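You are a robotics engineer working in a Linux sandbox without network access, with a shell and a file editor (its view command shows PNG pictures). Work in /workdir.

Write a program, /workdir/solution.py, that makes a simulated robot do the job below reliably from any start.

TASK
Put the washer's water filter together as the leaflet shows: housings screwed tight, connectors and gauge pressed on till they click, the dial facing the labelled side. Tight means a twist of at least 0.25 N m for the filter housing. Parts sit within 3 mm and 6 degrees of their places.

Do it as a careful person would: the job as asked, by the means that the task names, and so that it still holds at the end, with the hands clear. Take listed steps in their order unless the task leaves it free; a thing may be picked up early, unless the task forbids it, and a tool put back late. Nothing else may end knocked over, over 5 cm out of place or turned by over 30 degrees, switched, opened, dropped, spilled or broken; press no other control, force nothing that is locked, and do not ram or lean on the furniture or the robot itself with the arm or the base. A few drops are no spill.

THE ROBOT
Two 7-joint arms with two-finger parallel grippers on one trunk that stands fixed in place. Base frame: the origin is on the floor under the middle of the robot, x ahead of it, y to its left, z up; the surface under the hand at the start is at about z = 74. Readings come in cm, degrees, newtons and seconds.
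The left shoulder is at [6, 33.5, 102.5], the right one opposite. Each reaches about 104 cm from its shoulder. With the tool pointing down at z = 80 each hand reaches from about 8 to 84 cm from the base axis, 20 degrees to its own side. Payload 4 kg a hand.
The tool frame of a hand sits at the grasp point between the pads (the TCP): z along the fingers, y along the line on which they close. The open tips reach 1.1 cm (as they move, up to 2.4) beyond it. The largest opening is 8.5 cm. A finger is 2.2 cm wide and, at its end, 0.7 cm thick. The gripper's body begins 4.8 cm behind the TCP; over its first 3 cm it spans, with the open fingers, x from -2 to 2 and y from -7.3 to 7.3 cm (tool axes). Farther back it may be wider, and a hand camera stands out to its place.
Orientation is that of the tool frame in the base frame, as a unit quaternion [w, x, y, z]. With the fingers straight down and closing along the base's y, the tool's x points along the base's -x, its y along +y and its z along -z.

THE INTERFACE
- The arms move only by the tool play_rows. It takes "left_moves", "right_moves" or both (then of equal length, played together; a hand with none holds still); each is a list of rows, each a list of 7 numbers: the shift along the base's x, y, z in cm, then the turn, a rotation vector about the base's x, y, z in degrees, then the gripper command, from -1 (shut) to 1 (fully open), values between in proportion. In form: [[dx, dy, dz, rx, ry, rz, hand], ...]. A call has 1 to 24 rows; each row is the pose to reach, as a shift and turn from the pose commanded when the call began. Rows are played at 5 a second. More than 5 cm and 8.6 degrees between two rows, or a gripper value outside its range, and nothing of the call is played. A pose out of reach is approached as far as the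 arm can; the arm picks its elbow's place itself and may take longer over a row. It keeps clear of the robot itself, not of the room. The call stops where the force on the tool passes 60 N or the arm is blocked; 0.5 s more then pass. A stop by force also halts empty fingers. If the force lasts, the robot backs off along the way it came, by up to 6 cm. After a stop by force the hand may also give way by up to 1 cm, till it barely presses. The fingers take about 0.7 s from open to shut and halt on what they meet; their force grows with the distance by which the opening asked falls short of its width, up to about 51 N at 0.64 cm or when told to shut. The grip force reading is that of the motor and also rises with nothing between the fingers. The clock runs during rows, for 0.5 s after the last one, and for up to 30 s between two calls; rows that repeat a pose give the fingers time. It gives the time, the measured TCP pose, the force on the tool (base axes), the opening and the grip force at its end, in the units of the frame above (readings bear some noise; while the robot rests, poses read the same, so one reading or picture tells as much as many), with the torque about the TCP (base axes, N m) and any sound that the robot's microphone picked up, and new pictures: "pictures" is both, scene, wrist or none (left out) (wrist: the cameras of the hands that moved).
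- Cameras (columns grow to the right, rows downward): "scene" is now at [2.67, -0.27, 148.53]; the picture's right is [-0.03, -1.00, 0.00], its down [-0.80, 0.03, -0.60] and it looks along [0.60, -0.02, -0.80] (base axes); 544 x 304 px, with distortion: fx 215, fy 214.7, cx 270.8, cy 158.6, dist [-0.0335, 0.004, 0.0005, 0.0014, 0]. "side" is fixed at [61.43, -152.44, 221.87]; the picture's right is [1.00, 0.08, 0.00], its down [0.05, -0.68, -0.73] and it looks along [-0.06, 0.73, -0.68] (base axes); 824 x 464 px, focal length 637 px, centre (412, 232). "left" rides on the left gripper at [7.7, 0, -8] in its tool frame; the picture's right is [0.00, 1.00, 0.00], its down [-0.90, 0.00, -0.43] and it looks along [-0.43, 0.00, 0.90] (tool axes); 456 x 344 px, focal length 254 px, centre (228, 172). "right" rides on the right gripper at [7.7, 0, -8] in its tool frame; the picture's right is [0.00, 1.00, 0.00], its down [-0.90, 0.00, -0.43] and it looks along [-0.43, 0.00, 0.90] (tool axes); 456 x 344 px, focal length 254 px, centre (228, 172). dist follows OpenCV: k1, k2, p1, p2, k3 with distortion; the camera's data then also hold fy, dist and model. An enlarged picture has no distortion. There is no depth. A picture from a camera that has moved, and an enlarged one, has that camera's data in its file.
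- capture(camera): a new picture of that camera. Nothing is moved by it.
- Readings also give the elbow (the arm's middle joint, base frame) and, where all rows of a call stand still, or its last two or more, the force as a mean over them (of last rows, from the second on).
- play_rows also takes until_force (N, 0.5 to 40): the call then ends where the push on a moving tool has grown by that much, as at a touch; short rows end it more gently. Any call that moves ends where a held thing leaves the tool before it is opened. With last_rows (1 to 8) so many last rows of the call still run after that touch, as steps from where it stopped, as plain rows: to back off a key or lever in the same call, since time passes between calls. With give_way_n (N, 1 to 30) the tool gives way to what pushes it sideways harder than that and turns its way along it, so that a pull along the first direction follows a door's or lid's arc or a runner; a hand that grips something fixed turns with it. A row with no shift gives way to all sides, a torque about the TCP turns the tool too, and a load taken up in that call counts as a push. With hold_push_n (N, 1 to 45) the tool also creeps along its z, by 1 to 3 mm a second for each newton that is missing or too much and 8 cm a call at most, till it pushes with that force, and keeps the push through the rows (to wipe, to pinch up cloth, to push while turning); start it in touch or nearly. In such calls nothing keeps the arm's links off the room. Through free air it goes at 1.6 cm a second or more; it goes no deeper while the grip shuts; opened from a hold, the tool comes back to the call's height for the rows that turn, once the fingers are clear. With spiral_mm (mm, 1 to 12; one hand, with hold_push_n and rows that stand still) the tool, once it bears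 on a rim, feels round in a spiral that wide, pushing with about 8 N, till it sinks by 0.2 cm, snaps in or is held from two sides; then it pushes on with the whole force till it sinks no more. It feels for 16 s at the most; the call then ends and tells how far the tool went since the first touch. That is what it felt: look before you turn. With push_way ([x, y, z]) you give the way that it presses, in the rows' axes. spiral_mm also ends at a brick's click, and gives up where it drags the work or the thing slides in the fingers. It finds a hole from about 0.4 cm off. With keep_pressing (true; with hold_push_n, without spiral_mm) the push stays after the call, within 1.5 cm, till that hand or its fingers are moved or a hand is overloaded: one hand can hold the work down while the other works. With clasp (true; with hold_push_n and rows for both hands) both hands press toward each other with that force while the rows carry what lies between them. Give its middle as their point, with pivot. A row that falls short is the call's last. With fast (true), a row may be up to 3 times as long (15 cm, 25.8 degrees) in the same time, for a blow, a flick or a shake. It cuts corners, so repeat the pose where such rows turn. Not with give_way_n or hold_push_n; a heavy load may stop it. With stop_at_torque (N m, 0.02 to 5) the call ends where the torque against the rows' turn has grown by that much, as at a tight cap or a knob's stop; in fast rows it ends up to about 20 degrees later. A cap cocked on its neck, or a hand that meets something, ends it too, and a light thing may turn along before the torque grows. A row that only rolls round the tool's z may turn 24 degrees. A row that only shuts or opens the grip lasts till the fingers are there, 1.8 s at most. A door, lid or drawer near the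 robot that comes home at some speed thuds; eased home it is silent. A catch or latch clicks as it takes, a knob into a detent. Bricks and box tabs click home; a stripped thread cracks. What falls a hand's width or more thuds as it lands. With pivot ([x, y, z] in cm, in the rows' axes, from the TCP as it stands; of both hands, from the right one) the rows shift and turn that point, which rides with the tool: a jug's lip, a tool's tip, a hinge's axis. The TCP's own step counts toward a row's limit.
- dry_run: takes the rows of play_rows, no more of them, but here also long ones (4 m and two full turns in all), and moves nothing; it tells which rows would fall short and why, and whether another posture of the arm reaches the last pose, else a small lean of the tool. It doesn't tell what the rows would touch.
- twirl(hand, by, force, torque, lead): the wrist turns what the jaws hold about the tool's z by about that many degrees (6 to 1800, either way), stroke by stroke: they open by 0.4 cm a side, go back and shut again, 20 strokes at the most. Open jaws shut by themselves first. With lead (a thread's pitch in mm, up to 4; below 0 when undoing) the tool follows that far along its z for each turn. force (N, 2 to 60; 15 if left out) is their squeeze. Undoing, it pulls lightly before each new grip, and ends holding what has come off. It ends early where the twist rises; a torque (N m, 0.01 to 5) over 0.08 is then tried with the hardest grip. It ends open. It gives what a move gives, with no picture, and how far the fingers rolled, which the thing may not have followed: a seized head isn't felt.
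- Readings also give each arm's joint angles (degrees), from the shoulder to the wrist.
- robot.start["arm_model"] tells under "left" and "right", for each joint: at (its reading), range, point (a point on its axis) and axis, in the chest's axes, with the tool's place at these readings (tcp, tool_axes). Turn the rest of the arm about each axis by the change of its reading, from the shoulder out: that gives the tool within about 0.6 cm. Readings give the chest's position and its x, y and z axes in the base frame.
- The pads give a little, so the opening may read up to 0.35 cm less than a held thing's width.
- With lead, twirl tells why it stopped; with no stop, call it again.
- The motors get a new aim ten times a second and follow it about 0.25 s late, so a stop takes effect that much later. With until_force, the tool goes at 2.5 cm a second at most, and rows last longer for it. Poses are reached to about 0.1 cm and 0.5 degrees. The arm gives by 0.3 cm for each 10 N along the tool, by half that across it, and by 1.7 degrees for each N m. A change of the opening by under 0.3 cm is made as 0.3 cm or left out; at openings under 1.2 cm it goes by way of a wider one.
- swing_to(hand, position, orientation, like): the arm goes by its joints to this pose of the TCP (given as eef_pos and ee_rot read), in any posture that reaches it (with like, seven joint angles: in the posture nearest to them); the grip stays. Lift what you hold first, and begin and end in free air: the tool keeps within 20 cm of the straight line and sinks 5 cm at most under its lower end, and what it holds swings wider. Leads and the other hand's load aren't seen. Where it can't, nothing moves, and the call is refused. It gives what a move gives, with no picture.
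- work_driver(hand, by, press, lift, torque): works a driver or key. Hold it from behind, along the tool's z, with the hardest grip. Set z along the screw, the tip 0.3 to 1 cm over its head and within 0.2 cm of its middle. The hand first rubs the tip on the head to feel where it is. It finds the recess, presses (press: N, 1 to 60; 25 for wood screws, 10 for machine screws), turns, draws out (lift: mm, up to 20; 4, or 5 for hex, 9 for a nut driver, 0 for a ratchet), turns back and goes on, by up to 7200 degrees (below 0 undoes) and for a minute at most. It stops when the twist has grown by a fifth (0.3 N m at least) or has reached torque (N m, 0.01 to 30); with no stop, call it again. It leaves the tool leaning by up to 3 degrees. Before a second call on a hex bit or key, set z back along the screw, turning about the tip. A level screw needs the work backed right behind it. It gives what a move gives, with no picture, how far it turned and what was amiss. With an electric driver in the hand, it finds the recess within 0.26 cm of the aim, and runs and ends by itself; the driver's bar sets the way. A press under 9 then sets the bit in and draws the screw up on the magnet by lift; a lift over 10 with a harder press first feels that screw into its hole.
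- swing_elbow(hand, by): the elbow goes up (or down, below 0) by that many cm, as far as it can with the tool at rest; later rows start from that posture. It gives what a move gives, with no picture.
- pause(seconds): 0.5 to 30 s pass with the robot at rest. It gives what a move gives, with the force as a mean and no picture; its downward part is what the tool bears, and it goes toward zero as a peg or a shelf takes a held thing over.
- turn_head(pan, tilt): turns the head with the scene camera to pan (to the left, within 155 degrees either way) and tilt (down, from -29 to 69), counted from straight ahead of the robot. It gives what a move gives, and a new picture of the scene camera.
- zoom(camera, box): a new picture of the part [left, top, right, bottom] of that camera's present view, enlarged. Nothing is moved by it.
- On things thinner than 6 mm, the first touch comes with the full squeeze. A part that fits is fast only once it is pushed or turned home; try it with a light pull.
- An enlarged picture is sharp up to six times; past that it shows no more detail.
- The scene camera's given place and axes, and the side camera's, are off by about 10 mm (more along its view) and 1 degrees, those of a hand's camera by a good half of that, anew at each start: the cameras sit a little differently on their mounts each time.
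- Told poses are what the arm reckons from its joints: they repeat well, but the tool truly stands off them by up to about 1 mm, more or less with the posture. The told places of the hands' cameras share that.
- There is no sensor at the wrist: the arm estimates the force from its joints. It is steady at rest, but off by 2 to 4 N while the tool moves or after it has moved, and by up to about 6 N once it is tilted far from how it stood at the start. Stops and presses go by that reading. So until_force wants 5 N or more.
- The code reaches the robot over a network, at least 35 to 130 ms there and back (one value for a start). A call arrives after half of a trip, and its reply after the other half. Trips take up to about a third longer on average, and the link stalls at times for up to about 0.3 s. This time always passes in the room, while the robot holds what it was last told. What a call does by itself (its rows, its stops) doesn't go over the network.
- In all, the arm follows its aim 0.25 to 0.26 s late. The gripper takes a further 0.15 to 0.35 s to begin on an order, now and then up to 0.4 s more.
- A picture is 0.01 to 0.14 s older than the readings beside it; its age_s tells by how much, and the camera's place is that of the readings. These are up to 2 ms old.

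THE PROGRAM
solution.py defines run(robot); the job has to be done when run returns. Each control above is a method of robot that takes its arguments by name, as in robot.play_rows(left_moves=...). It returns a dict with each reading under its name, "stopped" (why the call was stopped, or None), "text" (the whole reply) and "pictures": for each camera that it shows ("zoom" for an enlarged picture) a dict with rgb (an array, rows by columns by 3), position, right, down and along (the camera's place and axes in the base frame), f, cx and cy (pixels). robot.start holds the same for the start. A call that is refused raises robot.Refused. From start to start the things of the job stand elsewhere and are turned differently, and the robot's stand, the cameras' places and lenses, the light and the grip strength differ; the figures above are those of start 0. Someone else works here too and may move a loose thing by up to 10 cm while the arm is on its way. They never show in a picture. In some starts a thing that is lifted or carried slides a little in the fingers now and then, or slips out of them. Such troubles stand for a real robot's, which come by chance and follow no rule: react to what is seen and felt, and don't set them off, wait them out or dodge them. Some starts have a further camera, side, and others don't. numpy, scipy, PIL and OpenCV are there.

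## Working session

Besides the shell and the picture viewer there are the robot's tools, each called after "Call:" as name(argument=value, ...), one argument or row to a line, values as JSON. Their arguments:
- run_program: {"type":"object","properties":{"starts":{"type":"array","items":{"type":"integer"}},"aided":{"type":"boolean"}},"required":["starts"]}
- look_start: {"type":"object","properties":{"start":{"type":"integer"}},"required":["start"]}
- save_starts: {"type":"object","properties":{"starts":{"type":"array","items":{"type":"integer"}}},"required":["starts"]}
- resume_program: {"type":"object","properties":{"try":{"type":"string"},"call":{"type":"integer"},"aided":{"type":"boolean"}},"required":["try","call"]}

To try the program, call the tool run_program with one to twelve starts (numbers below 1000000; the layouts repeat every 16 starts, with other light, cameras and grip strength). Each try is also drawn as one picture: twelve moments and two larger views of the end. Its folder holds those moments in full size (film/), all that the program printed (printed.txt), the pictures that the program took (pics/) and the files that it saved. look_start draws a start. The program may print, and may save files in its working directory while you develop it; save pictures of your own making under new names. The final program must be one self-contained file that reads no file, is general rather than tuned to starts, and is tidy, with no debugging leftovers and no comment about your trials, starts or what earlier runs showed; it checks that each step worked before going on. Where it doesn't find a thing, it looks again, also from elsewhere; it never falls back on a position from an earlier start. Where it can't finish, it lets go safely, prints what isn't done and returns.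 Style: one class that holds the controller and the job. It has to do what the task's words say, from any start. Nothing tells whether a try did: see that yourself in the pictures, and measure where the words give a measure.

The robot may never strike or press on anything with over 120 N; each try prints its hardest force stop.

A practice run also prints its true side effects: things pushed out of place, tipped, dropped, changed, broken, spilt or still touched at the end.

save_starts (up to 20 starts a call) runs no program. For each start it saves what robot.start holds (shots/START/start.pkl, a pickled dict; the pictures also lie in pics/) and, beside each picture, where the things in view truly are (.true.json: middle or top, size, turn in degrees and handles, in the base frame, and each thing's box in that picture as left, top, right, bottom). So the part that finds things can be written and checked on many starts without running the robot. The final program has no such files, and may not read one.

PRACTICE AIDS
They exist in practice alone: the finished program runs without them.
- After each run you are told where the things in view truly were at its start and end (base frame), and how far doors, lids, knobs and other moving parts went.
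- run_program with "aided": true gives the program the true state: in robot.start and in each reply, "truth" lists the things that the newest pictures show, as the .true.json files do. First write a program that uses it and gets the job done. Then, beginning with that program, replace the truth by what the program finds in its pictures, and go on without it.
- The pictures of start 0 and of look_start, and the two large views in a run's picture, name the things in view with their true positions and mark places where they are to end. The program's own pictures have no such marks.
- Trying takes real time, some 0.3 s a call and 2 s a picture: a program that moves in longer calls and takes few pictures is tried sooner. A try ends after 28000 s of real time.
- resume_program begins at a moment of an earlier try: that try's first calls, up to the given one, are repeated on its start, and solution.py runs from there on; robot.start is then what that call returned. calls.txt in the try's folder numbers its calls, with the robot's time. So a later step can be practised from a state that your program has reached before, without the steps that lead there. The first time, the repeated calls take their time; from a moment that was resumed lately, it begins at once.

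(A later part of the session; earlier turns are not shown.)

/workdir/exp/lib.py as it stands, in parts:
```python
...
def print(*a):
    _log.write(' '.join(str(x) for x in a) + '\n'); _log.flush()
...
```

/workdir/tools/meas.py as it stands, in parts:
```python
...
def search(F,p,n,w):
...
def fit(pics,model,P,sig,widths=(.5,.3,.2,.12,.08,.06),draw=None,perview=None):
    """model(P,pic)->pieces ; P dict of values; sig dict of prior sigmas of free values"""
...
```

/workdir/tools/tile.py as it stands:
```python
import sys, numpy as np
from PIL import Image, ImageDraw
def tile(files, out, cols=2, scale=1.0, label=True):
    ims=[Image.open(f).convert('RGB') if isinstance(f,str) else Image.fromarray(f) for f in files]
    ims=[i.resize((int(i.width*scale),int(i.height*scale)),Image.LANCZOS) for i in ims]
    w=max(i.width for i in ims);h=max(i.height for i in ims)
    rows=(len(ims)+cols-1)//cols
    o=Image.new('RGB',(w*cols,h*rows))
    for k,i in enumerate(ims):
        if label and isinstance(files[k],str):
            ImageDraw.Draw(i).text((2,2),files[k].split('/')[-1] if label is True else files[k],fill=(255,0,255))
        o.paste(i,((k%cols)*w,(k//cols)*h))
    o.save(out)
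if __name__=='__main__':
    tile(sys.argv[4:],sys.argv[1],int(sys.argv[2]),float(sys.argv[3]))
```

View /workdir/view/a.png

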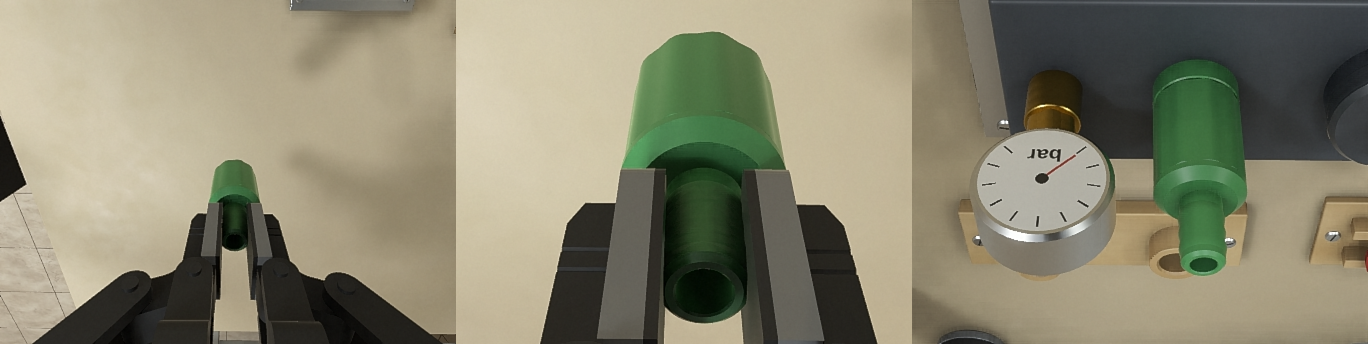

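```bash
cd /workdir
cat exp/e6.py exp/e7.py; cat runs/008_start0/log.txt | cut -c1-330 | sed 's/z=\[[^]]*\]//' | tail -22;  cat runs/009_start0/log.txt | cut -c1-260 | sed 's/z=\[[^]]*\]//' | tail -40
```

```text
def run(robot):
    b = B(robot); h = 'left'; b.g[h] = -1
    b.call('pause', seconds=.5); b.snap('scene', 's0')
    p, R = b.pose(h)
    a = rz(68) @ Rot.from_euler('y', 2, degrees=True).as_matrix() @ [1, 0, 0]
    c = np.array(tpos(b, 'housing', p)['centre']); cl = R.T @ (c - p)
    T = Rot.from_rotvec(np.cross(a, Z) / np.linalg.norm(np.cross(a, Z)) * np.radians(92)).as_matrix(); R2 = rz(45) @ T @ R
    spot = np.array([42, 12, 74 + 4.85]); P = spot - R2 @ cl
    print(ik(h, P, R2, (10, 30)))
    go(b, h, P + [0, 0, 10], R2); b.truth('housing', near=spot); b.snap(h, 'upright')
    go(b, h, P + [0, 0, 1], R2); go(b, h, P - [0, 0, .5], R2, until_force=6); b.rep(h); b.truth('housing', near=spot)
    b.grip(h, 7.5); go(b, h, b.pose(h)[0] - R2[:, 2] * 9, R2); b.truth('housing', near=spot)
    R = tool(90); go(b, h, spot + [0, 0, 17], R); b.snap(h, 'stands'); b.zoom_at(h, spot, 8, 'stands_z')
    c = np.array(tpos(b, 'housing', spot)['centre'])
    go(b, h, [c[0], c[1], 82.7], R); b.grip(h, 0); b.rep(h, 'top grip')
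    go(b, h, [c[0], c[1], 98], R); b.snap(h, 'topheld')
    go(b, h, [56, -11.2, 98], R); b.snap(h, 'over'); b.truth('housing', near=b.pose(h)[0])
    go(b, h, [56, -11.2, 94], R, until_force=6); b.rep(h); 
    go(b, h, [56, -11.2, 88.5], R, until_force=6); b.rep(h); 
    go(b, h, [56, -11.2, 85], R, until_force=6); b.rep(h, 'down'); b.truth('housing', near=b.pose(h)[0]); b.snap(h, 'down'); print(b.st['left_joint angles'])
    for i in range(8):
        b.call('twirl', hand=h, by=120, force=40, torque=0.5, lead=3); b.rep(h, 'twirl'); b.truth('housing', near=b.pose(h)[0]); print(b.st['left_joint angles'])
    b.g[h] = b.st['left_width'] / 4.25 - 1
    b.grip(h, 7); go(b, h, b.pose(h)[0] + [0, 0, 10], b.pose(h)[1]); b.snap(h, 'done'); b.truth('housing', 'ring', 'resin', near=b.pose(h)[0])
    b.zoom('side', [370, 180, 520, 330], 'side')
def run(robot):
    b = B(robot); h = 'left'; b.g[h] = 6.5 / 4.25 - 1
    b.call('pause', seconds=.5); b.snap('scene', 's0')
    def show(tag):
        b.rep(h, tag); b.truth('housing', near=b.pose(h)[0])
    b.rel(h, [0, 0, 0], [0, 0, 288], n=12); show('back'); print(b.st['left_joint angles'])
    b.grip(h, 0); show('grip')
    for i in range(26):
        r = b.rel(h, [0, 0, -.007], [0, 0, -10], n=4); show('turn')
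        if abs(b.st['left_wrist_torque'][2]) > 2.5 or 'crack' in r['text']: break
    b.grip(h, 6.5); show('open')
[32.8, 61.8, -29.4, 42.6, 26.4, 80.4, 157.5]
twirl t=127.6 p=[ 55.88 -11.27  86.45]  yaw=-30.1 F=[0.9, -0.2, 1.0] T=[0.05, 0.31, -0.09] w=6.43 gf=0.1 fingers rolled: 120.0 strokes: 2
   TRUE filter housing [56.0, -11.2, 82.5] [5.7, 5.7, 9.7] yaw -67.0 tilt 0 {}
[32.9, 62.2, -29.8, 42.1, 27.1, 80.7, 157.4]
twirl t=144.5 p=[ 55.85 -11.2   86.36]  yaw=-30.4 F=[-0.2, 0.3, 0.0] T=[-0.09, 0.05, -0.03] w=6.46 gf=0.1 fingers rolled: 120.0 strokes: 2
   TRUE filter housing [56.0, -11.2, 82.5] [5.7, 5.7, 9.7] yaw 173.0 tilt 0 {}
[32.5, 61.9, -30.4, 43.1, 27.6, 80.0, 157.2]
twirl t=161.3 p=[ 55.93 -11.17  86.32]  yaw=-30.3 F=[0.6, -1.2, -0.1] T=[0.17, 0.18, -0.17] w=6.56 gf=0.1 fingers rolled: 120.0 strokes: 2
   TRUE filter housing [56.0, -11.2, 82.4] [5.7, 5.7, 9.7] yaw 53.0 tilt 0 {}
[32.3, 62.0, -30.7, 43.1, 27.7, 79.9, 157.2]
twirl t=178.6 p=[ 55.88 -11.3   86.27]  yaw=-30.4 F=[0.4, -0.3, 1.1] T=[-0.01, 0.16, -0.08] w=6.43 gf=0.1 fingers rolled: 120.0 strokes: 2
   TRUE filter housing [56.0, -11.2, 82.3] [5.7, 5.7, 9.7] yaw -67.0 tilt 0 {}
[32.5, 62.1, -30.8, 43.0, 28.0, 80.0, 157.0]
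twirl t=195.8 p=[ 55.95 -11.16  86.25]  yaw=-30.5 F=[0.1, 0.0, 0.9] T=[0.02, 0.08, -0.02] w=6.46 gf=0.0 fingers rolled: 120.0 strokes: 2
   TRUE filter housing [56.0, -11.2, 82.2] [5.7, 5.7, 9.7] yaw 173.0 tilt 0 {}
[32.3, 62.2, -31.0, 43.0, 28.2, 80.1, 157.2]
twirl t=213.0 p=[ 55.88 -11.21  86.21]  yaw=-30.6 F=[0.5, 0.0, 0.7] T=[-0.04, 0.12, -0.08] w=6.56 gf=0.1 fingers rolled: 120.0 strokes: 2
   TRUE filter housing [56.0, -11.2, 82.1] [5.7, 5.7, 9.7] yaw 52.0 tilt 0 {}
[32.3, 62.3, -31.3, 42.9, 28.3, 80.2, 157.2]
   TRUE sealing ring [56.0, -11.2, 76.9] [5.5, 5.5, 0.5] yaw -90.0 tilt 0 {}
   TRUE resin cartridge [56.0, -11.2, 82.3] [3.8, 3.8, 8.0] yaw -56.0 tilt 0 {}
   TRUE filter housing [56.0, -11.2, 82.1] [5.7, 5.7, 9.7] yaw 52.0 tilt 0 {}
turn t=232.3 p=[ 55.87 -11.24  86.12]  yaw=177.5 F=[2.2, -2.4, 0.6] T=[0.73, 0.32, -0.16] w=5.18 gf=50.7
   TRUE filter housing [56.0, -11.2, 82.1] [5.7, 5.7, 9.7] yaw -29.0 tilt 0 {}
turn t=233.7 p=[ 55.86 -11.25  86.11]  yaw=167.3 F=[1.2, -0.4, 0.3] T=[-0.43, 0.14, -0.08] w=5.18 gf=49.9
   TRUE filter housing [56.0, -11.2, 82.1] [5.7, 5.7, 9.7] yaw -39.0 tilt 0 {}
turn t=235.1 p=[ 55.87 -11.25  86.11]  yaw=157.6 F=[0.9, 0.1, 1.2] T=[-0.37, 0.27, 0.02] w=5.18 gf=50.3
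   TRUE filter housing [56.0, -11.2, 82.1] [5.7, 5.7, 9.7] yaw -49.0 tilt 0 {}
turn t=236.4 p=[ 55.87 -11.26  86.1 ]  yaw=147.7 F=[0.7, -0.1, 0.4] T=[0.04, 0.31, -0.15] w=5.18 gf=50.0
   TRUE filter housing [56.0, -11.2, 82.1] [5.7, 5.7, 9.7] yaw -58.0 tilt 0 {}
turn t=237.8 p=[ 55.87 -11.26  86.1 ]  yaw=138.8 F=[1.2, -3.3, 0.2] T=[0.05, 0.01, 0.58] w=5.18 gf=50.0
   TRUE filter housing [56.0, -11.2, 82.0] [5.7, 5.7, 9.7] yaw -67.0 tilt 0 {}
turn t=239.3 p=[ 55.83 -11.23  86.09]  yaw=128.3 F=[0.0, 0.3, 0.4] T=[-0.09, 0.0, 0.46] w=5.15 gf=49.0
   TRUE filter housing [56.0, -11.2, 82.0] [5.7, 5.7, 9.7] yaw -68.0 tilt 0 {}
turn t=240.8 p=[ 55.9  -11.36  86.1 ]  yaw=119.4 F=[3.8, -5.0, 0.7] T=[-0.2, 0.81, 1.09] w=5.12 gf=47.6
   TRUE filter housing [56.0, -11.2, 82.0] [5.7, 5.7, 9.7] yaw -70.0 tilt 0 {}
turn t=242.2 p=[ 55.85 -11.23  86.07]  yaw=109.0 F=[0.1, -0.8, 3.7] T=[0.15, 0.18, 0.85] w=5.18 gf=50.2
   TRUE filter housing [56.0, -11.2, 82.0] [5.7, 5.7, 9.7] yaw -71.0 tilt 0 {}
turn t=243.6 p=[ 55.86 -11.23  86.06]  yaw=98.3 F=[0.8, -2.1, 2.9] T=[0.31, 0.51, 0.17] w=5.12 gf=47.3
   TRUE filter housing [56.0, -11.2, 82.0] [5.7, 5.7, 9.7] yaw -71.0 tilt 0 {}
turn t=244.9 p=[ 55.86 -11.19  86.04]  yaw=89.1 F=[0.1, -0.5, 1.6] T=[0.01, 0.02, 0.9] w=5.18 gf=50.4
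   TRUE filter housing [56.0, -11.2, 82.0] [5.7, 5.7, 9.7] yaw -72.0 tilt 0 {}
turn t=246.3 p=[ 55.87 -11.23  86.03]  yaw=77.9 F=[-0.3, -0.7, 0.4] T=[0.07, 0.06, 0.31] w=5.15 gf=48.0
   TRUE filter housing [56.0, -11.2, 82.0] [5.7, 5.7, 9.7] yaw -72.0 tilt 0 {}
turn t=247.7 p=[ 55.85 -11.27  86.02]  yaw=69.3 F=[0.5, -3.9, 2.7] T=[0.31, 0.48, 0.86] w=5.15 gf=49.1
   TRUE filter housing [56.0, -11.2, 82.0] [5.7, 5.7, 9.7] yaw -72.0 tilt 0 {}
turn t=249.1 p=[ 55.85 -11.23  86.03]  yaw=58.7 F=[-0.9, 1.4, 1.1] T=[-0.15, -0.02, 0.61] w=5.15 gf=50.1
   TRUE filter housing [56.0, -11.2, 82.0] [5.7, 5.7, 9.7] yaw -72.0 tilt 0 {}
turn t=250.4 p=[ 55.99 -11.08  86.02]  yaw=49.7 F=[2.1, 2.8, 0.5] T=[-1.03, -0.69, 0.82] w=5.12 gf=47.7
   TRUE filter housing [56.0, -11.2, 82.0] [5.7, 5.7, 9.7] yaw -72.0 tilt 0 {}
turn t=251.8 p=[ 55.93 -11.19  85.99]  yaw=38.5 F=[4.6, -2.3, 0.8] T=[0.13, 0.43, 0.73] w=5.18 gf=50.5
   TRUE filter housing [56.0, -11.2, 82.0] [5.7, 5.7, 9.7] yaw -72.0 tilt 0 {}
turn t=253.2 p=[ 55.97 -11.17  85.99]  yaw=29.2 F=[4.1, -2.7, 3.6] T=[0.55, 0.65, 0.75] w=5.12 gf=47.3
   TRUE filter housing [56.0, -11.2, 82.0] [5.7, 5.7, 9.7] yaw -73.0 tilt 0 {}
turn t=254.5 p=[ 55.87 -11.26  85.98]  yaw=19.1 F=[2.3, -2.6, 1.4] T=[-0.1, 0.1, 0.81] w=5.18 gf=50.5
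   TRUE filter housing [56.0, -11.2, 82.0] [5.7, 5.7, 9.7] yaw -73.0 tilt 0 {}
turn t=255.9 p=[ 55.87 -11.27  85.98]  yaw=8.1 F=[2.4, -2.0, 0.3] T=[-0.37, -0.1, 0.31] w=5.12 gf=47.6
   TRUE filter housing [56.0, -11.2, 82.0] [5.7, 5.7, 9.7] yaw -73.0 tilt 0 {}
turn t=257.2 p=[ 55.86 -11.27  85.98]  yaw=-0.6 F=[-0.4, -1.7, 1.8] T=[-0.19, 0.25, 0.88] w=5.15 gf=49.8
   TRUE filter housing [56.0, -11.2, 82.0] [5.7, 5.7, 9.7] yaw -73.0 tilt 0 {}
open t=258.6 p=[ 55.87 -11.21  85.93]  yaw=-2.6 F=[-0.3, 0.5, -0.7] T=[-0.08, 0.19, -0.11] w=6.56 gf=0.1
   TRUE filter housing [56.0, -11.2, 82.0] [5.7, 5.7, 9.7] yaw -73.0 tilt 0 {}
```

```bash
cd /workdir && python3 - <<'EOF'
import pickle,json,glob,numpy as np
for s in range(16):
    st=pickle.load(open(f'shots/{s}/start.pkl','rb'))
    T={}
    for f in glob.glob(f'shots/{s}/pics/*.true.json'):
        d=json.load(open(f)); d=d if isinstance(d,list) else d.get('things',d)
        for t in d: T[(t['name'],tuple(t['centre']))]=t
    out=[]
    for (n,c),t in T.items():
        if n in('leaflet','sealing ring'): continue
        D=min(np.hypot(c[0]-6,c[1]-33.5),np.hypot(c[0]-6,c[1]+33.5))
        if D>68 or D<33: out.append(f"{n.split()[0][:4]}{n.split()[1][:4]} ({c[0]:.0f},{c[1]:.0f}) D{D:.0f} y{t['yaw']:.0f}")
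    print(s,len(T),st['chest position'],st['chest axes'][0],out)
print(st.keys()); print(st['arm_model']['left'])
EOF
```

```text
0 14 [0.0, -0.02, 102.48] [1.0, 0.0004, 0.0] ['carbcart (79,-29) D73 y-29', 'inleconn (77,-41) D71 y151', 'outlconn (34,-26) D29 y-124']
1 13 [0.0, -0.02, 102.49] [1.0, 0.0, 0.0] ['inleconn (82,-13) D79 y175']
2 13 [-0.01, -0.0, 102.48] [1.0, 0.0004, 0.0] ['sedicart (76,-47) D71 y-50', 'filthous (79,25) D73 y150', 'outlconn (80,-18) D75 y86', 'presgaug (86,-39) D80 y-75']
3 13 [0.0, -0.01, 102.49] [1.0, 0.0004, 0.0] ['presgaug (75,6) D74 y171']
4 14 [0.01, 0.0, 102.48] [1.0, 0.0, 0.0] ['meshstra (76,-10) D74 y91', 'outlconn (91,-32) D85 y-118', 'presgaug (76,-16) D72 y77']
5 13 [-0.01, 0.01, 102.47] [1.0, 0.0, 0.0] ['inleconn (82,-18) D78 y-145', 'presgaug (78,-0) D79 y-1']
6 13 [-0.01, -0.0, 102.49] [1.0, 0.0004, 0.0] ['filthous (77,30) D71 y50', 'inleconn (77,-34) D71 y38']
7 13 [0.01, 0.01, 102.48] [1.0, 0.0004, 0.0] ['carbcart (77,-24) D72 y87', 'filthous (34,22) D30 y93']
8 13 [0.0, 0.01, 102.46] [1.0, 0.0004, 0.0] ['sedicart (75,-30) D69 y107', 'carbcart (81,9) D79 y-108', 'inleconn (82,-31) D76 y-91']
9 13 [-0.0, -0.0, 102.46] [1.0, 0.0004, 0.0] ['sedicart (80,-23) D74 y-106', 'meshstra (87,-50) D82 y-128', 'inleconn (81,-40) D75 y145']
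10 13 [0.02, -0.0, 102.49] [1.0, 0.0, 0.0] ['sedicart (79,-12) D76 y155', 'filthous (75,32) D69 y47', 'inleconn (79,-29) D73 y18', 'outlconn (86,-35) D81 y-1', 'presgaug (83,-21) D78 y157']
11 13 [-0.0, 0.0, 102.5] [1.0, 0.0004, 0.0] ['carbcart (78,-29) D72 y-14']
12 13 [0.02, -0.0, 102.48] [1.0, 0.0004, 0.0] ['filthous (75,18) D71 y79', 'filthous (76,30) D70 y-2', 'inleconn (75,-10) D73 y151']
13 13 [0.01, -0.01, 102.49] [1.0, 0.0, 0.0] ['resicart (81,-6) D80 y-82', 'inleconn (77,-37) D71 y-103']
14 13 [0.0, -0.01, 102.47] [1.0, 0.0004, 0.0] ['carbcart (86,-32) D81 y-65', 'filthous (85,30) D79 y45']
15 13 [0.0, 0.02, 102.49] [1.0, 0.0004, 0.0] ['carbcart (80,-41) D75 y121', 'resicart (80,-32) D74 y-124']
dict_keys(['stopped', 'text', 'time_s', 'left_eef_pos', 'left_ee_rot', 'left_force', 'left_wrist_torque', 'left_width', 'left_gripper_force', 'left_joint angles', 'left_elbow', 'right_eef_pos', 'right_ee_rot', 'right_force', 'right_wrist_torque', 'right_width', 'right_gripper_force', 'right_joint angles', 'right_elbow', 'chest position', 'chest axes', 'head pan, tilt', 'pictures', 'arm_model'])
{'at': [8.13, 33.4, -30.67, 69.01, 16.38, 81.79, 142.91], 'range': [[-175.0, 175.0], [-126.0, 126.0], [-175.0, 175.0], [2.0, 145.0], [-175.0, 175.0], [-117.0, 117.0], [-175.0, 175.0]], 'point': [[6.0, 33.0, -12.84], [6.08, 33.53, 0.0], [17.63, 32.53, 17.56], [28.75, 30.38, 35.31], [44.9, 17.5, 32.51], [53.28, 11.19, 30.99], [53.25, 11.15, 14.25]], 'axis': [[0.0, 0.0, -1.0], [0.1413, 0.99, 0.0], [0.5449, -0.0778, 0.8349], [0.5432, 0.7913, -0.2808], [0.7916, -0.5941, -0.1429], [0.6001, 0.7999, -0.0017], [-0.0011, -0.0014, -1.0]], 'slides': [False, False, False, False, False, False, False], 'tcp': [53.23, 11.13, 0.04], 'tool_axes': [[-1.0, -0.0037, 0.0011], [-0.0038, 1.0, -0.0013],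 [-0.0011, -0.0014, -1.0]]}
```

```bash
cd /workdir && python3 - <<'EOF'
import sys; sys.path.insert(0,'/workdir/tools')
from tile import tile
from PIL import Image
import numpy as np
tile([np.array(Image.open(f'shots/{s}/pics/000_scene.png').convert('RGB').crop((120,40,440,260)).resize((336,231),Image.LANCZOS)) for s in range(16)],'view/a.png',4)
EOF
```

```text
(no output)
```

View /workdir/view/a.png

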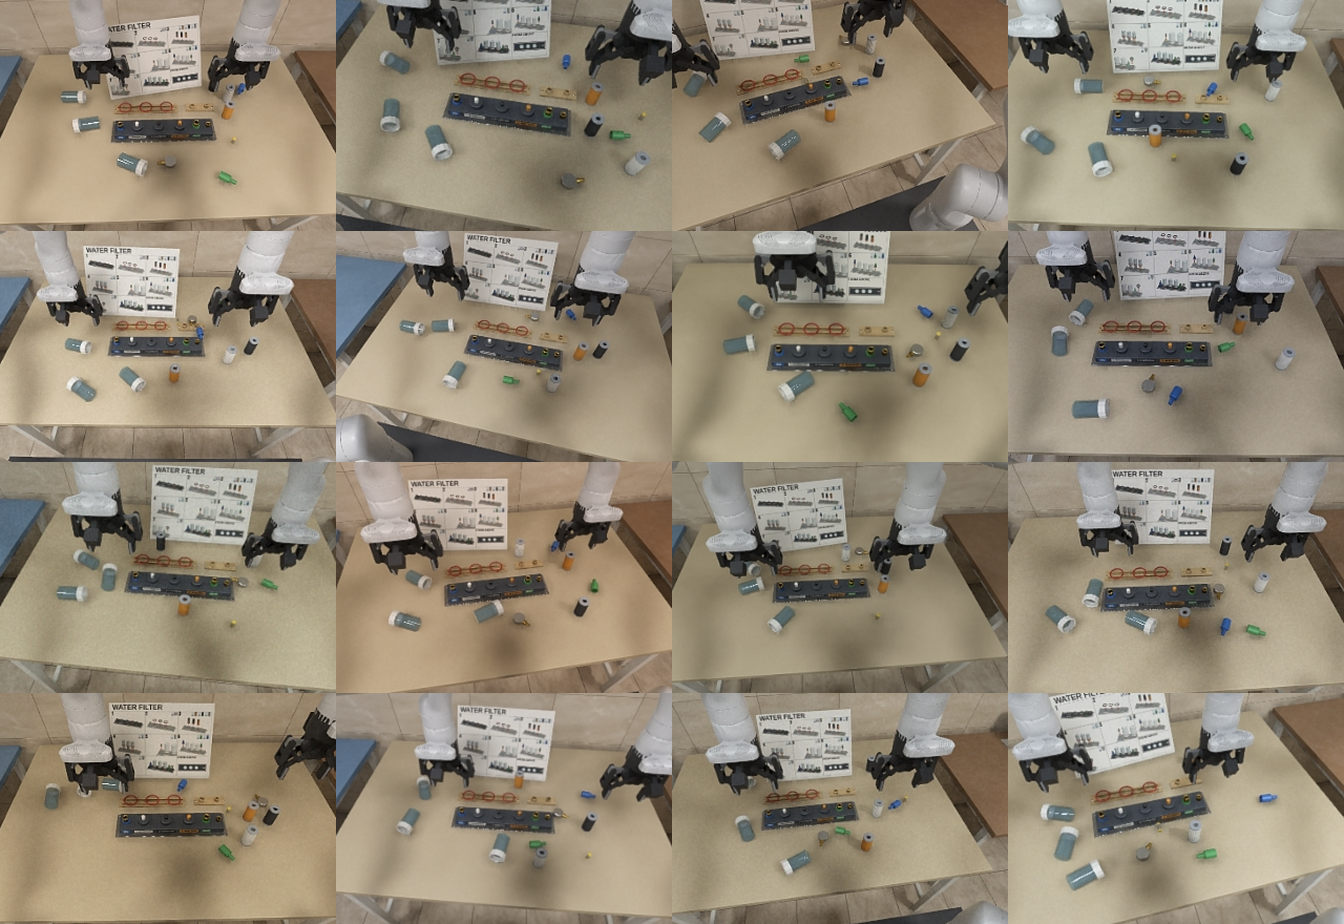

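```bash
cd /workdir && cat > /tmp/h.py <<'EOF'
import sys,pickle; sys.path.insert(0,'/workdir/tools')
from tile import tile
import numpy as np, cv2
out=[]
def draw(p,h,scale,crop):
    im=cv2.resize(p['rgb'],None,fx=scale,fy=scale,interpolation=cv2.INTER_CUBIC)
    A=np.array([p['right'],p['down'],p['along']]); c=np.array(p['position']); t,R=p[h+'_pose']
    def pr(X):
        q=(np.array(X)@R.T+t-c)@A.T; return ((q[:2]/q[2]*p['f']+[p['cx'],p['cy']])*scale).astype(int)
    for z in range(0,-36,-5):
        cv2.circle(im,tuple(pr([0,0,z])),2,(255,0,255),-1)
    cv2.circle(im,tuple(pr([7.7,0,-8])),3,(0,255,0),-1)
    u=pr([0,0,-14]); x0,y0=max(0,u[0]-crop),max(0,u[1]-crop)
    return im[y0:y0+2*crop,x0:x0+2*crop]
S=pickle.load(open('runs/012_start0/shots.pkl','rb'))
for p in S:
    if p['cam'] in('side','scene'): print(p['name'],p['cam'],p['rgb'].shape,p['right_pose']); out.append(draw(p,'right',3,260))
    if p['cam']=='side': out.append(draw(p,'left',3,260))
tile(out,'view/a.png',3)
EOF
python3 /tmp/h.py
```

```text
c_air scene (304, 544, 3) (array([ 45.32, -34.7 ,  86.3 ]), array([[-0.34648393,  0.86668307,  0.35890017],
       [ 0.6119552 ,  0.4988104 , -0.61375811],
       [-0.7109569 ,  0.0069735 , -0.70320101]]))
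c_side side (464, 824, 3) (array([ 45.26, -34.74,  78.38]), array([[-0.3494288 ,  0.86528772,  0.35941156],
       [ 0.61256183,  0.50123208, -0.61117461],
       [-0.70899049,  0.00659979, -0.70518715]]))
```

View /workdir/view/a.png

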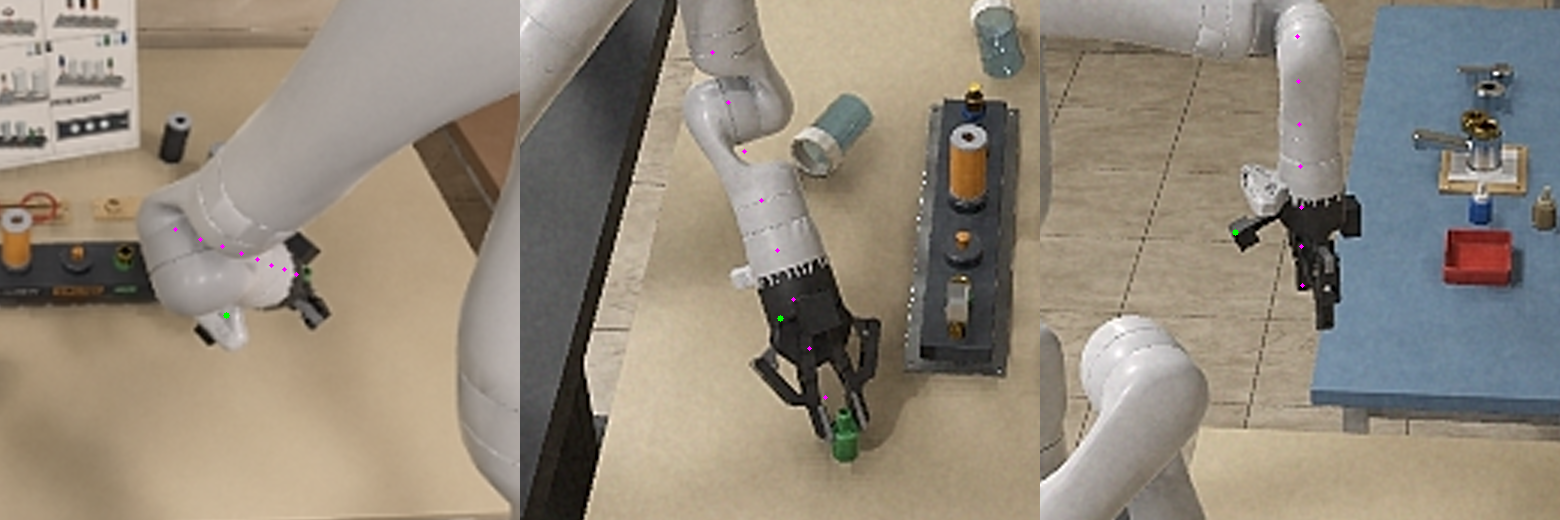

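```bash
cd /workdir && python3 - <<'EOF'
import sys,pickle; sys.path.insert(0,'/workdir/tools')
from tile import tile
import numpy as np, cv2
out=[]
for r,names in (('010',['str0','str1','str_heldz','str_done','out0','out1','gau0','gau1','gau2','sed0','sed1']),('004',['l0h1','l0h2','l4h1','l4h2','r1r3']),('008',['stands_z','topheld','over','done'])):
    S={p['name']:p for p in pickle.load(open(f'runs/{r}_start0/shots.pkl','rb'))}
    for n in names:
        p=S[n]; print(n,p['rgb'].shape,round(p['f']),round(p['cx']),round(p['cy'])); out.append(cv2.resize(p['rgb'],(320,241),interpolation=cv2.INTER_AREA))
tile(out,'view/a.png',5)
S={p['name']:p for p in pickle.load(open(f'runs/008_start0/shots.pkl','rb'))}; print(S['side']['rgb'].shape, S['side'].keys())
EOF
```

```text
str0 (344, 456, 3) 1974 230 171
str1 (344, 456, 3) 1981 218 172
str_heldz (344, 456, 3) 1007 227 5
str_done (344, 456, 3) 1270 222 290
out0 (344, 456, 3) 1185 233 172
out1 (344, 456, 3) 1187 231 168
gau0 (344, 456, 3) 1184 229 169
gau1 (344, 456, 3) 1188 232 172
gau2 (344, 456, 3) 1185 229 166
sed0 (344, 456, 3) 845 228 173
sed1 (344, 456, 3) 845 226 170
l0h1 (344, 456, 3) 489 343 332
l0h2 (344, 456, 3) 739 -208 294
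l4h1 (344, 456, 3) 907 -250 141
l4h2 (344, 456, 3) 1135 260 -332
r1r3 (344, 456, 3) 2001 -172 -278
stands_z (344, 456, 3) 738 226 281
topheld (344, 456, 3) 254 228 172
over (344, 456, 3) 254 228 172
done (344, 456, 3) 254 228 172
(464, 824, 3) dict_keys(['position', 'right', 'down', 'along', 'f', 'cx', 'cy', 'age_s', 'rgb', 'cam', 'name', 'left_pose', 'left_width', 'right_pose', 'right_width', 'truth'])
```

View /workdir/view/a.png

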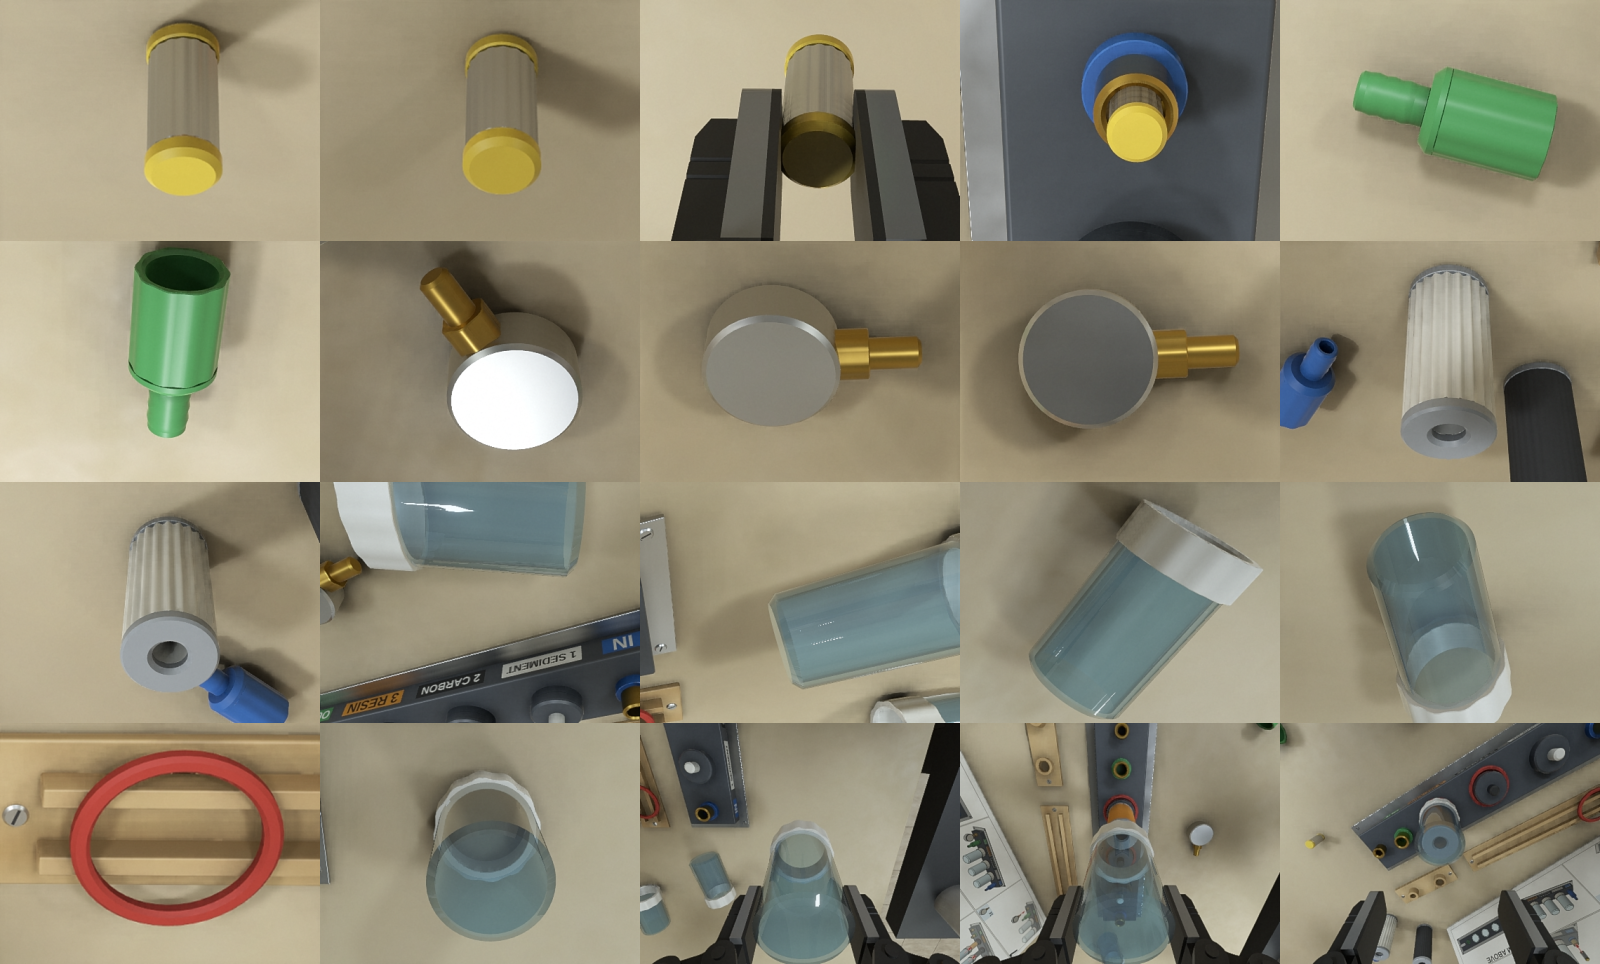

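```bash
cd /workdir && cat > tools/m3.py <<'EOF'
import sys; sys.path.insert(0,'/workdir/tools')
from meas import *; from tile import tile
C0={k:v for k,v in pickle.load(open('view/P2.pkl','rb')).items() if k.startswith(('left','right'))}
def load(r,names):
    S={p['name']:p for p in pickle.load(open(f'runs/{r}_start0/shots.pkl','rb'))}; return [S[n] for n in names]
def fr(P,lying):
    if not lying: return np.array([P['x'],P['y'],P.get('z',74)]),np.eye(3)
    R=(Rot.from_euler('z',P['h'],degrees=True)*Rot.from_euler('y',90+P.get('t',0),degrees=True)).as_matrix(); return np.array([P['x'],P['y'],P['z']]),R
D={}
def do(pics,model,P,fixed=()):
    sig={k:(5 if k in 'ht' else .25) for k in P if k not in fixed}
    for i,p in enumerate(pics):
        p['grp']=f'g{i}'
        for j in range(3): P[f'g{i}_{j}']=0; sig[f'g{i}_{j}']=.02
    import io,contextlib
    with contextlib.redirect_stdout(io.StringIO()): P=fit(pics,model,{**C0,**P},sig,widths=(.3,.25,.2,.15,.12,.1,.08,.06),draw=D)
    print({k:round(float(P[k]),2) for k in sig if k[0]!='g'})
def m(P,p):
    o,R=fr(P,0); return [(o,R,[(0,P['r0']),(P['a'],P['r0'])]),(o,R,[(P['a'],P['r1']),(P['b'],P['r1'])]),(o,R,[(P['b'],P['r0']),(P['L']-.1,P['r0']),(P['L'],P['r0']-.1)])]
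do(load('010',['str0','str1']),m,dict(x=49.5,y=-31.3,r0=.7,r1=.65,a=.2,b=2.8,L=3.2))
do(load('010',['sed0','sed1']),m,dict(x=72,y=-33.7,r0=1.9,r1=1.8,a=.3,b=7.6,L=8))
def m(P,p):
    o,R=fr(P,1); return [(o,R,[(0,P['r0']),(P['a'],P['r0']),(P['b'],P['r1'])]),(o,R,[(P['b'],P['r2']),(P['L'],P['r2'])])]
do(load('010',['out0','out1']),m,dict(x=36.08,y=-23.5,z=75.4,h=-124,r0=1.4,r1=1.05,r2=.65,a=3.7,b=4.05,L=6))
def m(P,p):
    o,R=fr(P,1); t=P['th']; return [(o,R,[(0,P['r0']-.1),(.1,P['r0']),(P['a'],P['r0'])]),(o,R,[(P['a'],P['r1']),(2.6,P['r1'])]),(o+R[:,2]*P['c'],np.eye(3),[(-t,P['r2']),(t-.15,P['r2']),(t,P['r2']-.15)])]
do(load('010',['gau0','gau1','gau2']),m,dict(x=41.32,y=-2.05,z=75,h=-87,r0=.5,r1=.72,r2=2.1,a=1.6,c=4.6,th=1))
def m(P,p):
    o,R=fr(P,1); return [(o,R,[(0,P['r0']),(P['a'],P['r0'])]),(o,R,[(P['a'],P['r1']),(P['L']-.3,P['r1']),(P['L'],P['r1']-.3)])]
do(load('004',['l0h1','l4h1','l2h1']),m,dict(x=38.25,y=2.4,z=76.87,h=65,t=2,r0=2.85,r1=2.6,a=2,L=9.7))
tile([cv2.resize(v,(456,344),interpolation=cv2.INTER_AREA) for v in D.values()],'view/a.png',4)
EOF
python3 tools/m3.py
```

```text
{'x': 49.53, 'y': -31.27, 'r0': 0.69, 'r1': 0.66, 'a': 0.42, 'b': 2.83, 'L': 3.2}
{'x': 72.05, 'y': -33.69, 'r0': 1.88, 'r1': 1.88, 'a': 0.55, 'b': 7.49, 'L': 8.01}
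{'x': 36.09, 'y': -23.53, 'z': 75.4, 'h': -124.19, 'r0': 1.38, 'r1': 1.09, 'r2': 0.65, 'a': 3.48, 'b': 3.77, 'L': 5.95}
{'x': 41.33, 'y': -2.1, 'z': 75.03, 'h': -86.93, 'r0': 0.49, 'r1': 0.77, 'r2': 2.1, 'a': 1.6, 'c': 4.59, 'th': 0.89}
{'x': 38.32, 'y': 2.4, 'z': 77.0, 'h': 65.48, 't': 2.46, 'r0': 2.82, 'r1': 2.57, 'a': 1.89, 'L': 9.59}
```

View /workdir/view/a.png

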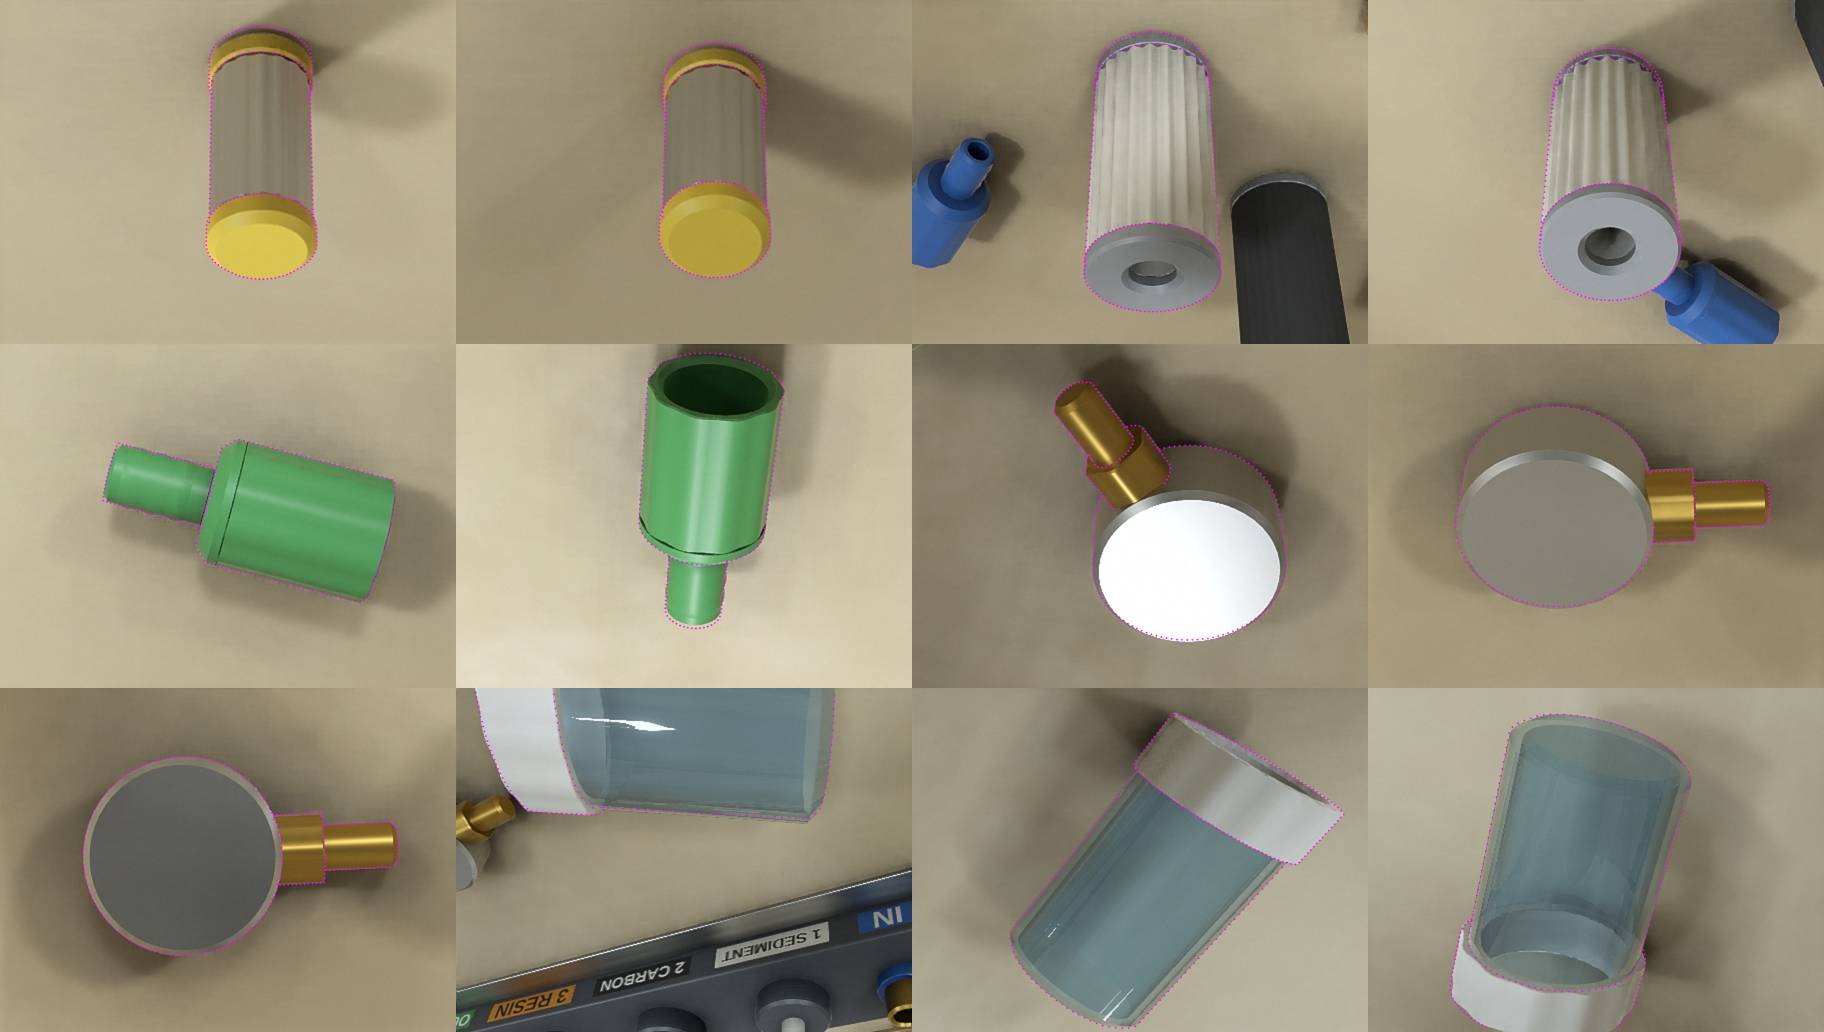

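```bash
cd /workdir
cat > /tmp/sw.py <<'EOF'
import re,glob,numpy as np,pickle
from scipy.spatial.transform import Rotation as Rot
def fk(q,side):
    R3=Rot.from_euler('ZYZ',[-q[0]*side,q[1],q[2]*side],degrees=True).as_matrix(); E=42.07*R3[:,2]
    R4=R3@Rot.from_euler('y',q[3],degrees=True).as_matrix(); W=E+31.43*R4[:,2]
    u=W/np.linalg.norm(W); up=np.array([0,0,1.])-u[2]*u; up/=np.linalg.norm(up); out=np.cross(up,u)*side
    return np.degrees(np.arctan2(E@out,E@up)),W+[6,33.5*side,102.5]
for s in range(16):
    st=pickle.load(open(f'shots/{s}/start.pkl','rb'))
    print(s,[ (round(fk(st[h+'_joint angles'],d)[0]),np.round(st[h+'_eef_pos']).tolist(),np.round(st[h+'_joint angles']).astype(int).tolist()) for h,d in(('left',1),('right',-1))])
for f in sorted(glob.glob('runs/01[024]*/log.txt')):
    for l in open(f):
        m=re.search(r'q=(\[[^]]*\])',l)
        if m: q=eval(m[1]); sw,W=fk(q,-1); print(f[5:8],round(sw),W.round(),q)
EOF
python3 /tmp/sw.py
```

```text
0 [(22, [53.0, 12.0, 102.0], [4, 33, -36, 71, 19, 81, 142]), (37, [49.0, -23.0, 104.0], [-26, 32, -66, 82, 30, 84, 140])]
1 [(22, [49.0, 24.0, 106.0], [-18, 24, -47, 82, 18, 82, 152]), (15, [43.0, -16.0, 109.0], [-4, 18, -40, 81, 11, 85, 144])]
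2 [(11, [44.0, 14.0, 109.0], [6, 18, -29, 79, 9, 85, 145]), (37, [46.0, -29.0, 109.0], [-40, 28, -74, 82, 27, 90, 148])]
3 [(10, [48.0, 25.0, 106.0], [-6, 19, -24, 83, 8, 80, 162]), (31, [50.0, -20.0, 103.0], [-17, 32, -56, 81, 26, 81, 142])]
4 [(44, [49.0, 23.0, 101.0], [-28, 38, -72, 87, 37, 82, 133]), (23, [42.0, -20.0, 109.0], [-26, 18, -63, 87, 16, 85, 143])]
5 [(27, [48.0, 26.0, 108.0], [-28, 25, -58, 81, 21, 85, 151]), (14, [45.0, -11.0, 109.0], [9, 22, -32, 75, 11, 86, 140])]
6 [(8, [46.0, 7.0, 110.0], [24, 23, -16, 67, 6, 90, 141]), (53, [43.0, -33.0, 109.0], [120, -35, 82, 91, 34, 94, 142])]
7 [(22, [51.0, 19.0, 105.0], [-8, 28, -42, 77, 18, 82, 148]), (17, [43.0, -16.0, 105.0], [-8, 19, -45, 88, 13, 78, 143])]
8 [(13, [43.0, 17.0, 109.0], [-4, 16, -37, 83, 9, 85, 147]), (31, [50.0, -22.0, 100.0], [-21, 32, -57, 86, 27, 76, 142])]
9 [(13, [44.0, 12.0, 108.0], [8, 20, -31, 79, 10, 84, 142]), (43, [53.0, -33.0, 101.0], [-37, 39, -67, 82, 36, 82, 150])]
10 [(17, [43.0, 17.0, 108.0], [-10, 18, -46, 86, 13, 82, 144]), (22, [42.0, -19.0, 108.0], [-23, 18, -60, 88, 16, 83, 143])]
11 [(20, [53.0, 12.0, 101.0], [6, 34, -33, 72, 18, 79, 142]), (49, [46.0, -28.0, 104.0], [-42, 37, -84, 90, 37, 86, 137])]
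12 [(12, [44.0, 13.0, 106.0], [7, 20, -30, 83, 10, 80, 143]), (43, [44.0, -32.0, 111.0], [-52, 29, -87, 85, 29, 93, 148])]
13 [(15, [52.0, 16.0, 102.0], [4, 28, -27, 77, 13, 78, 150]), (40, [48.0, -31.0, 104.0], [-42, 32, -72, 86, 31, 84, 148])]
14 [(13, [44.0, 13.0, 109.0], [7, 19, -30, 78, 10, 86, 143]), (26, [40.0, -23.0, 110.0], [-40, 18, -76, 89, 18, 87, 144])]
15 [(19, [53.0, 11.0, 102.0], [8, 33, -31, 69, 16, 82, 143]), (30, [49.0, -24.0, 100.0], [-25, 30, -58, 89, 26, 75, 144])]
010 42 [ 56.  -3. 116.] [7.9, 56.9, -51.7, 70.2, 43.7, 72.3, 121.2]
010 36 [ 56.  11. 114.] [30.1, 65.6, -39.2, 43.3, 35.7, 79.5, 33.9]
010 26 [ 45. -20. 102.] [-3.7, 52.0, -33.3, 113.7, 125.2, 47.9, 43.9]
012 -5 [ 56. -23. 126.] [16.8, 31.4, 8.0, 81.3, -4.5, 67.4, -98.0]
012 19 [ 42. -35. 107.] [-24.2, 39.2, -31.1, 123.6, 43.0, 28.4, 79.8]
012 -2 [ 34. -16. 100.] [33.3, 46.3, 2.8, 129.0, 84.0, 43.4, 6.4]
014 18 [ 56. -18. 116.] [2.1, 42.3, -25.6, 85.4, 20.5, 56.7, 56.7]
014 18 [ 57. -18. 116.] [2.1, 42.8, -25.6, 84.7, 20.2, 57.4, 57.0]
```

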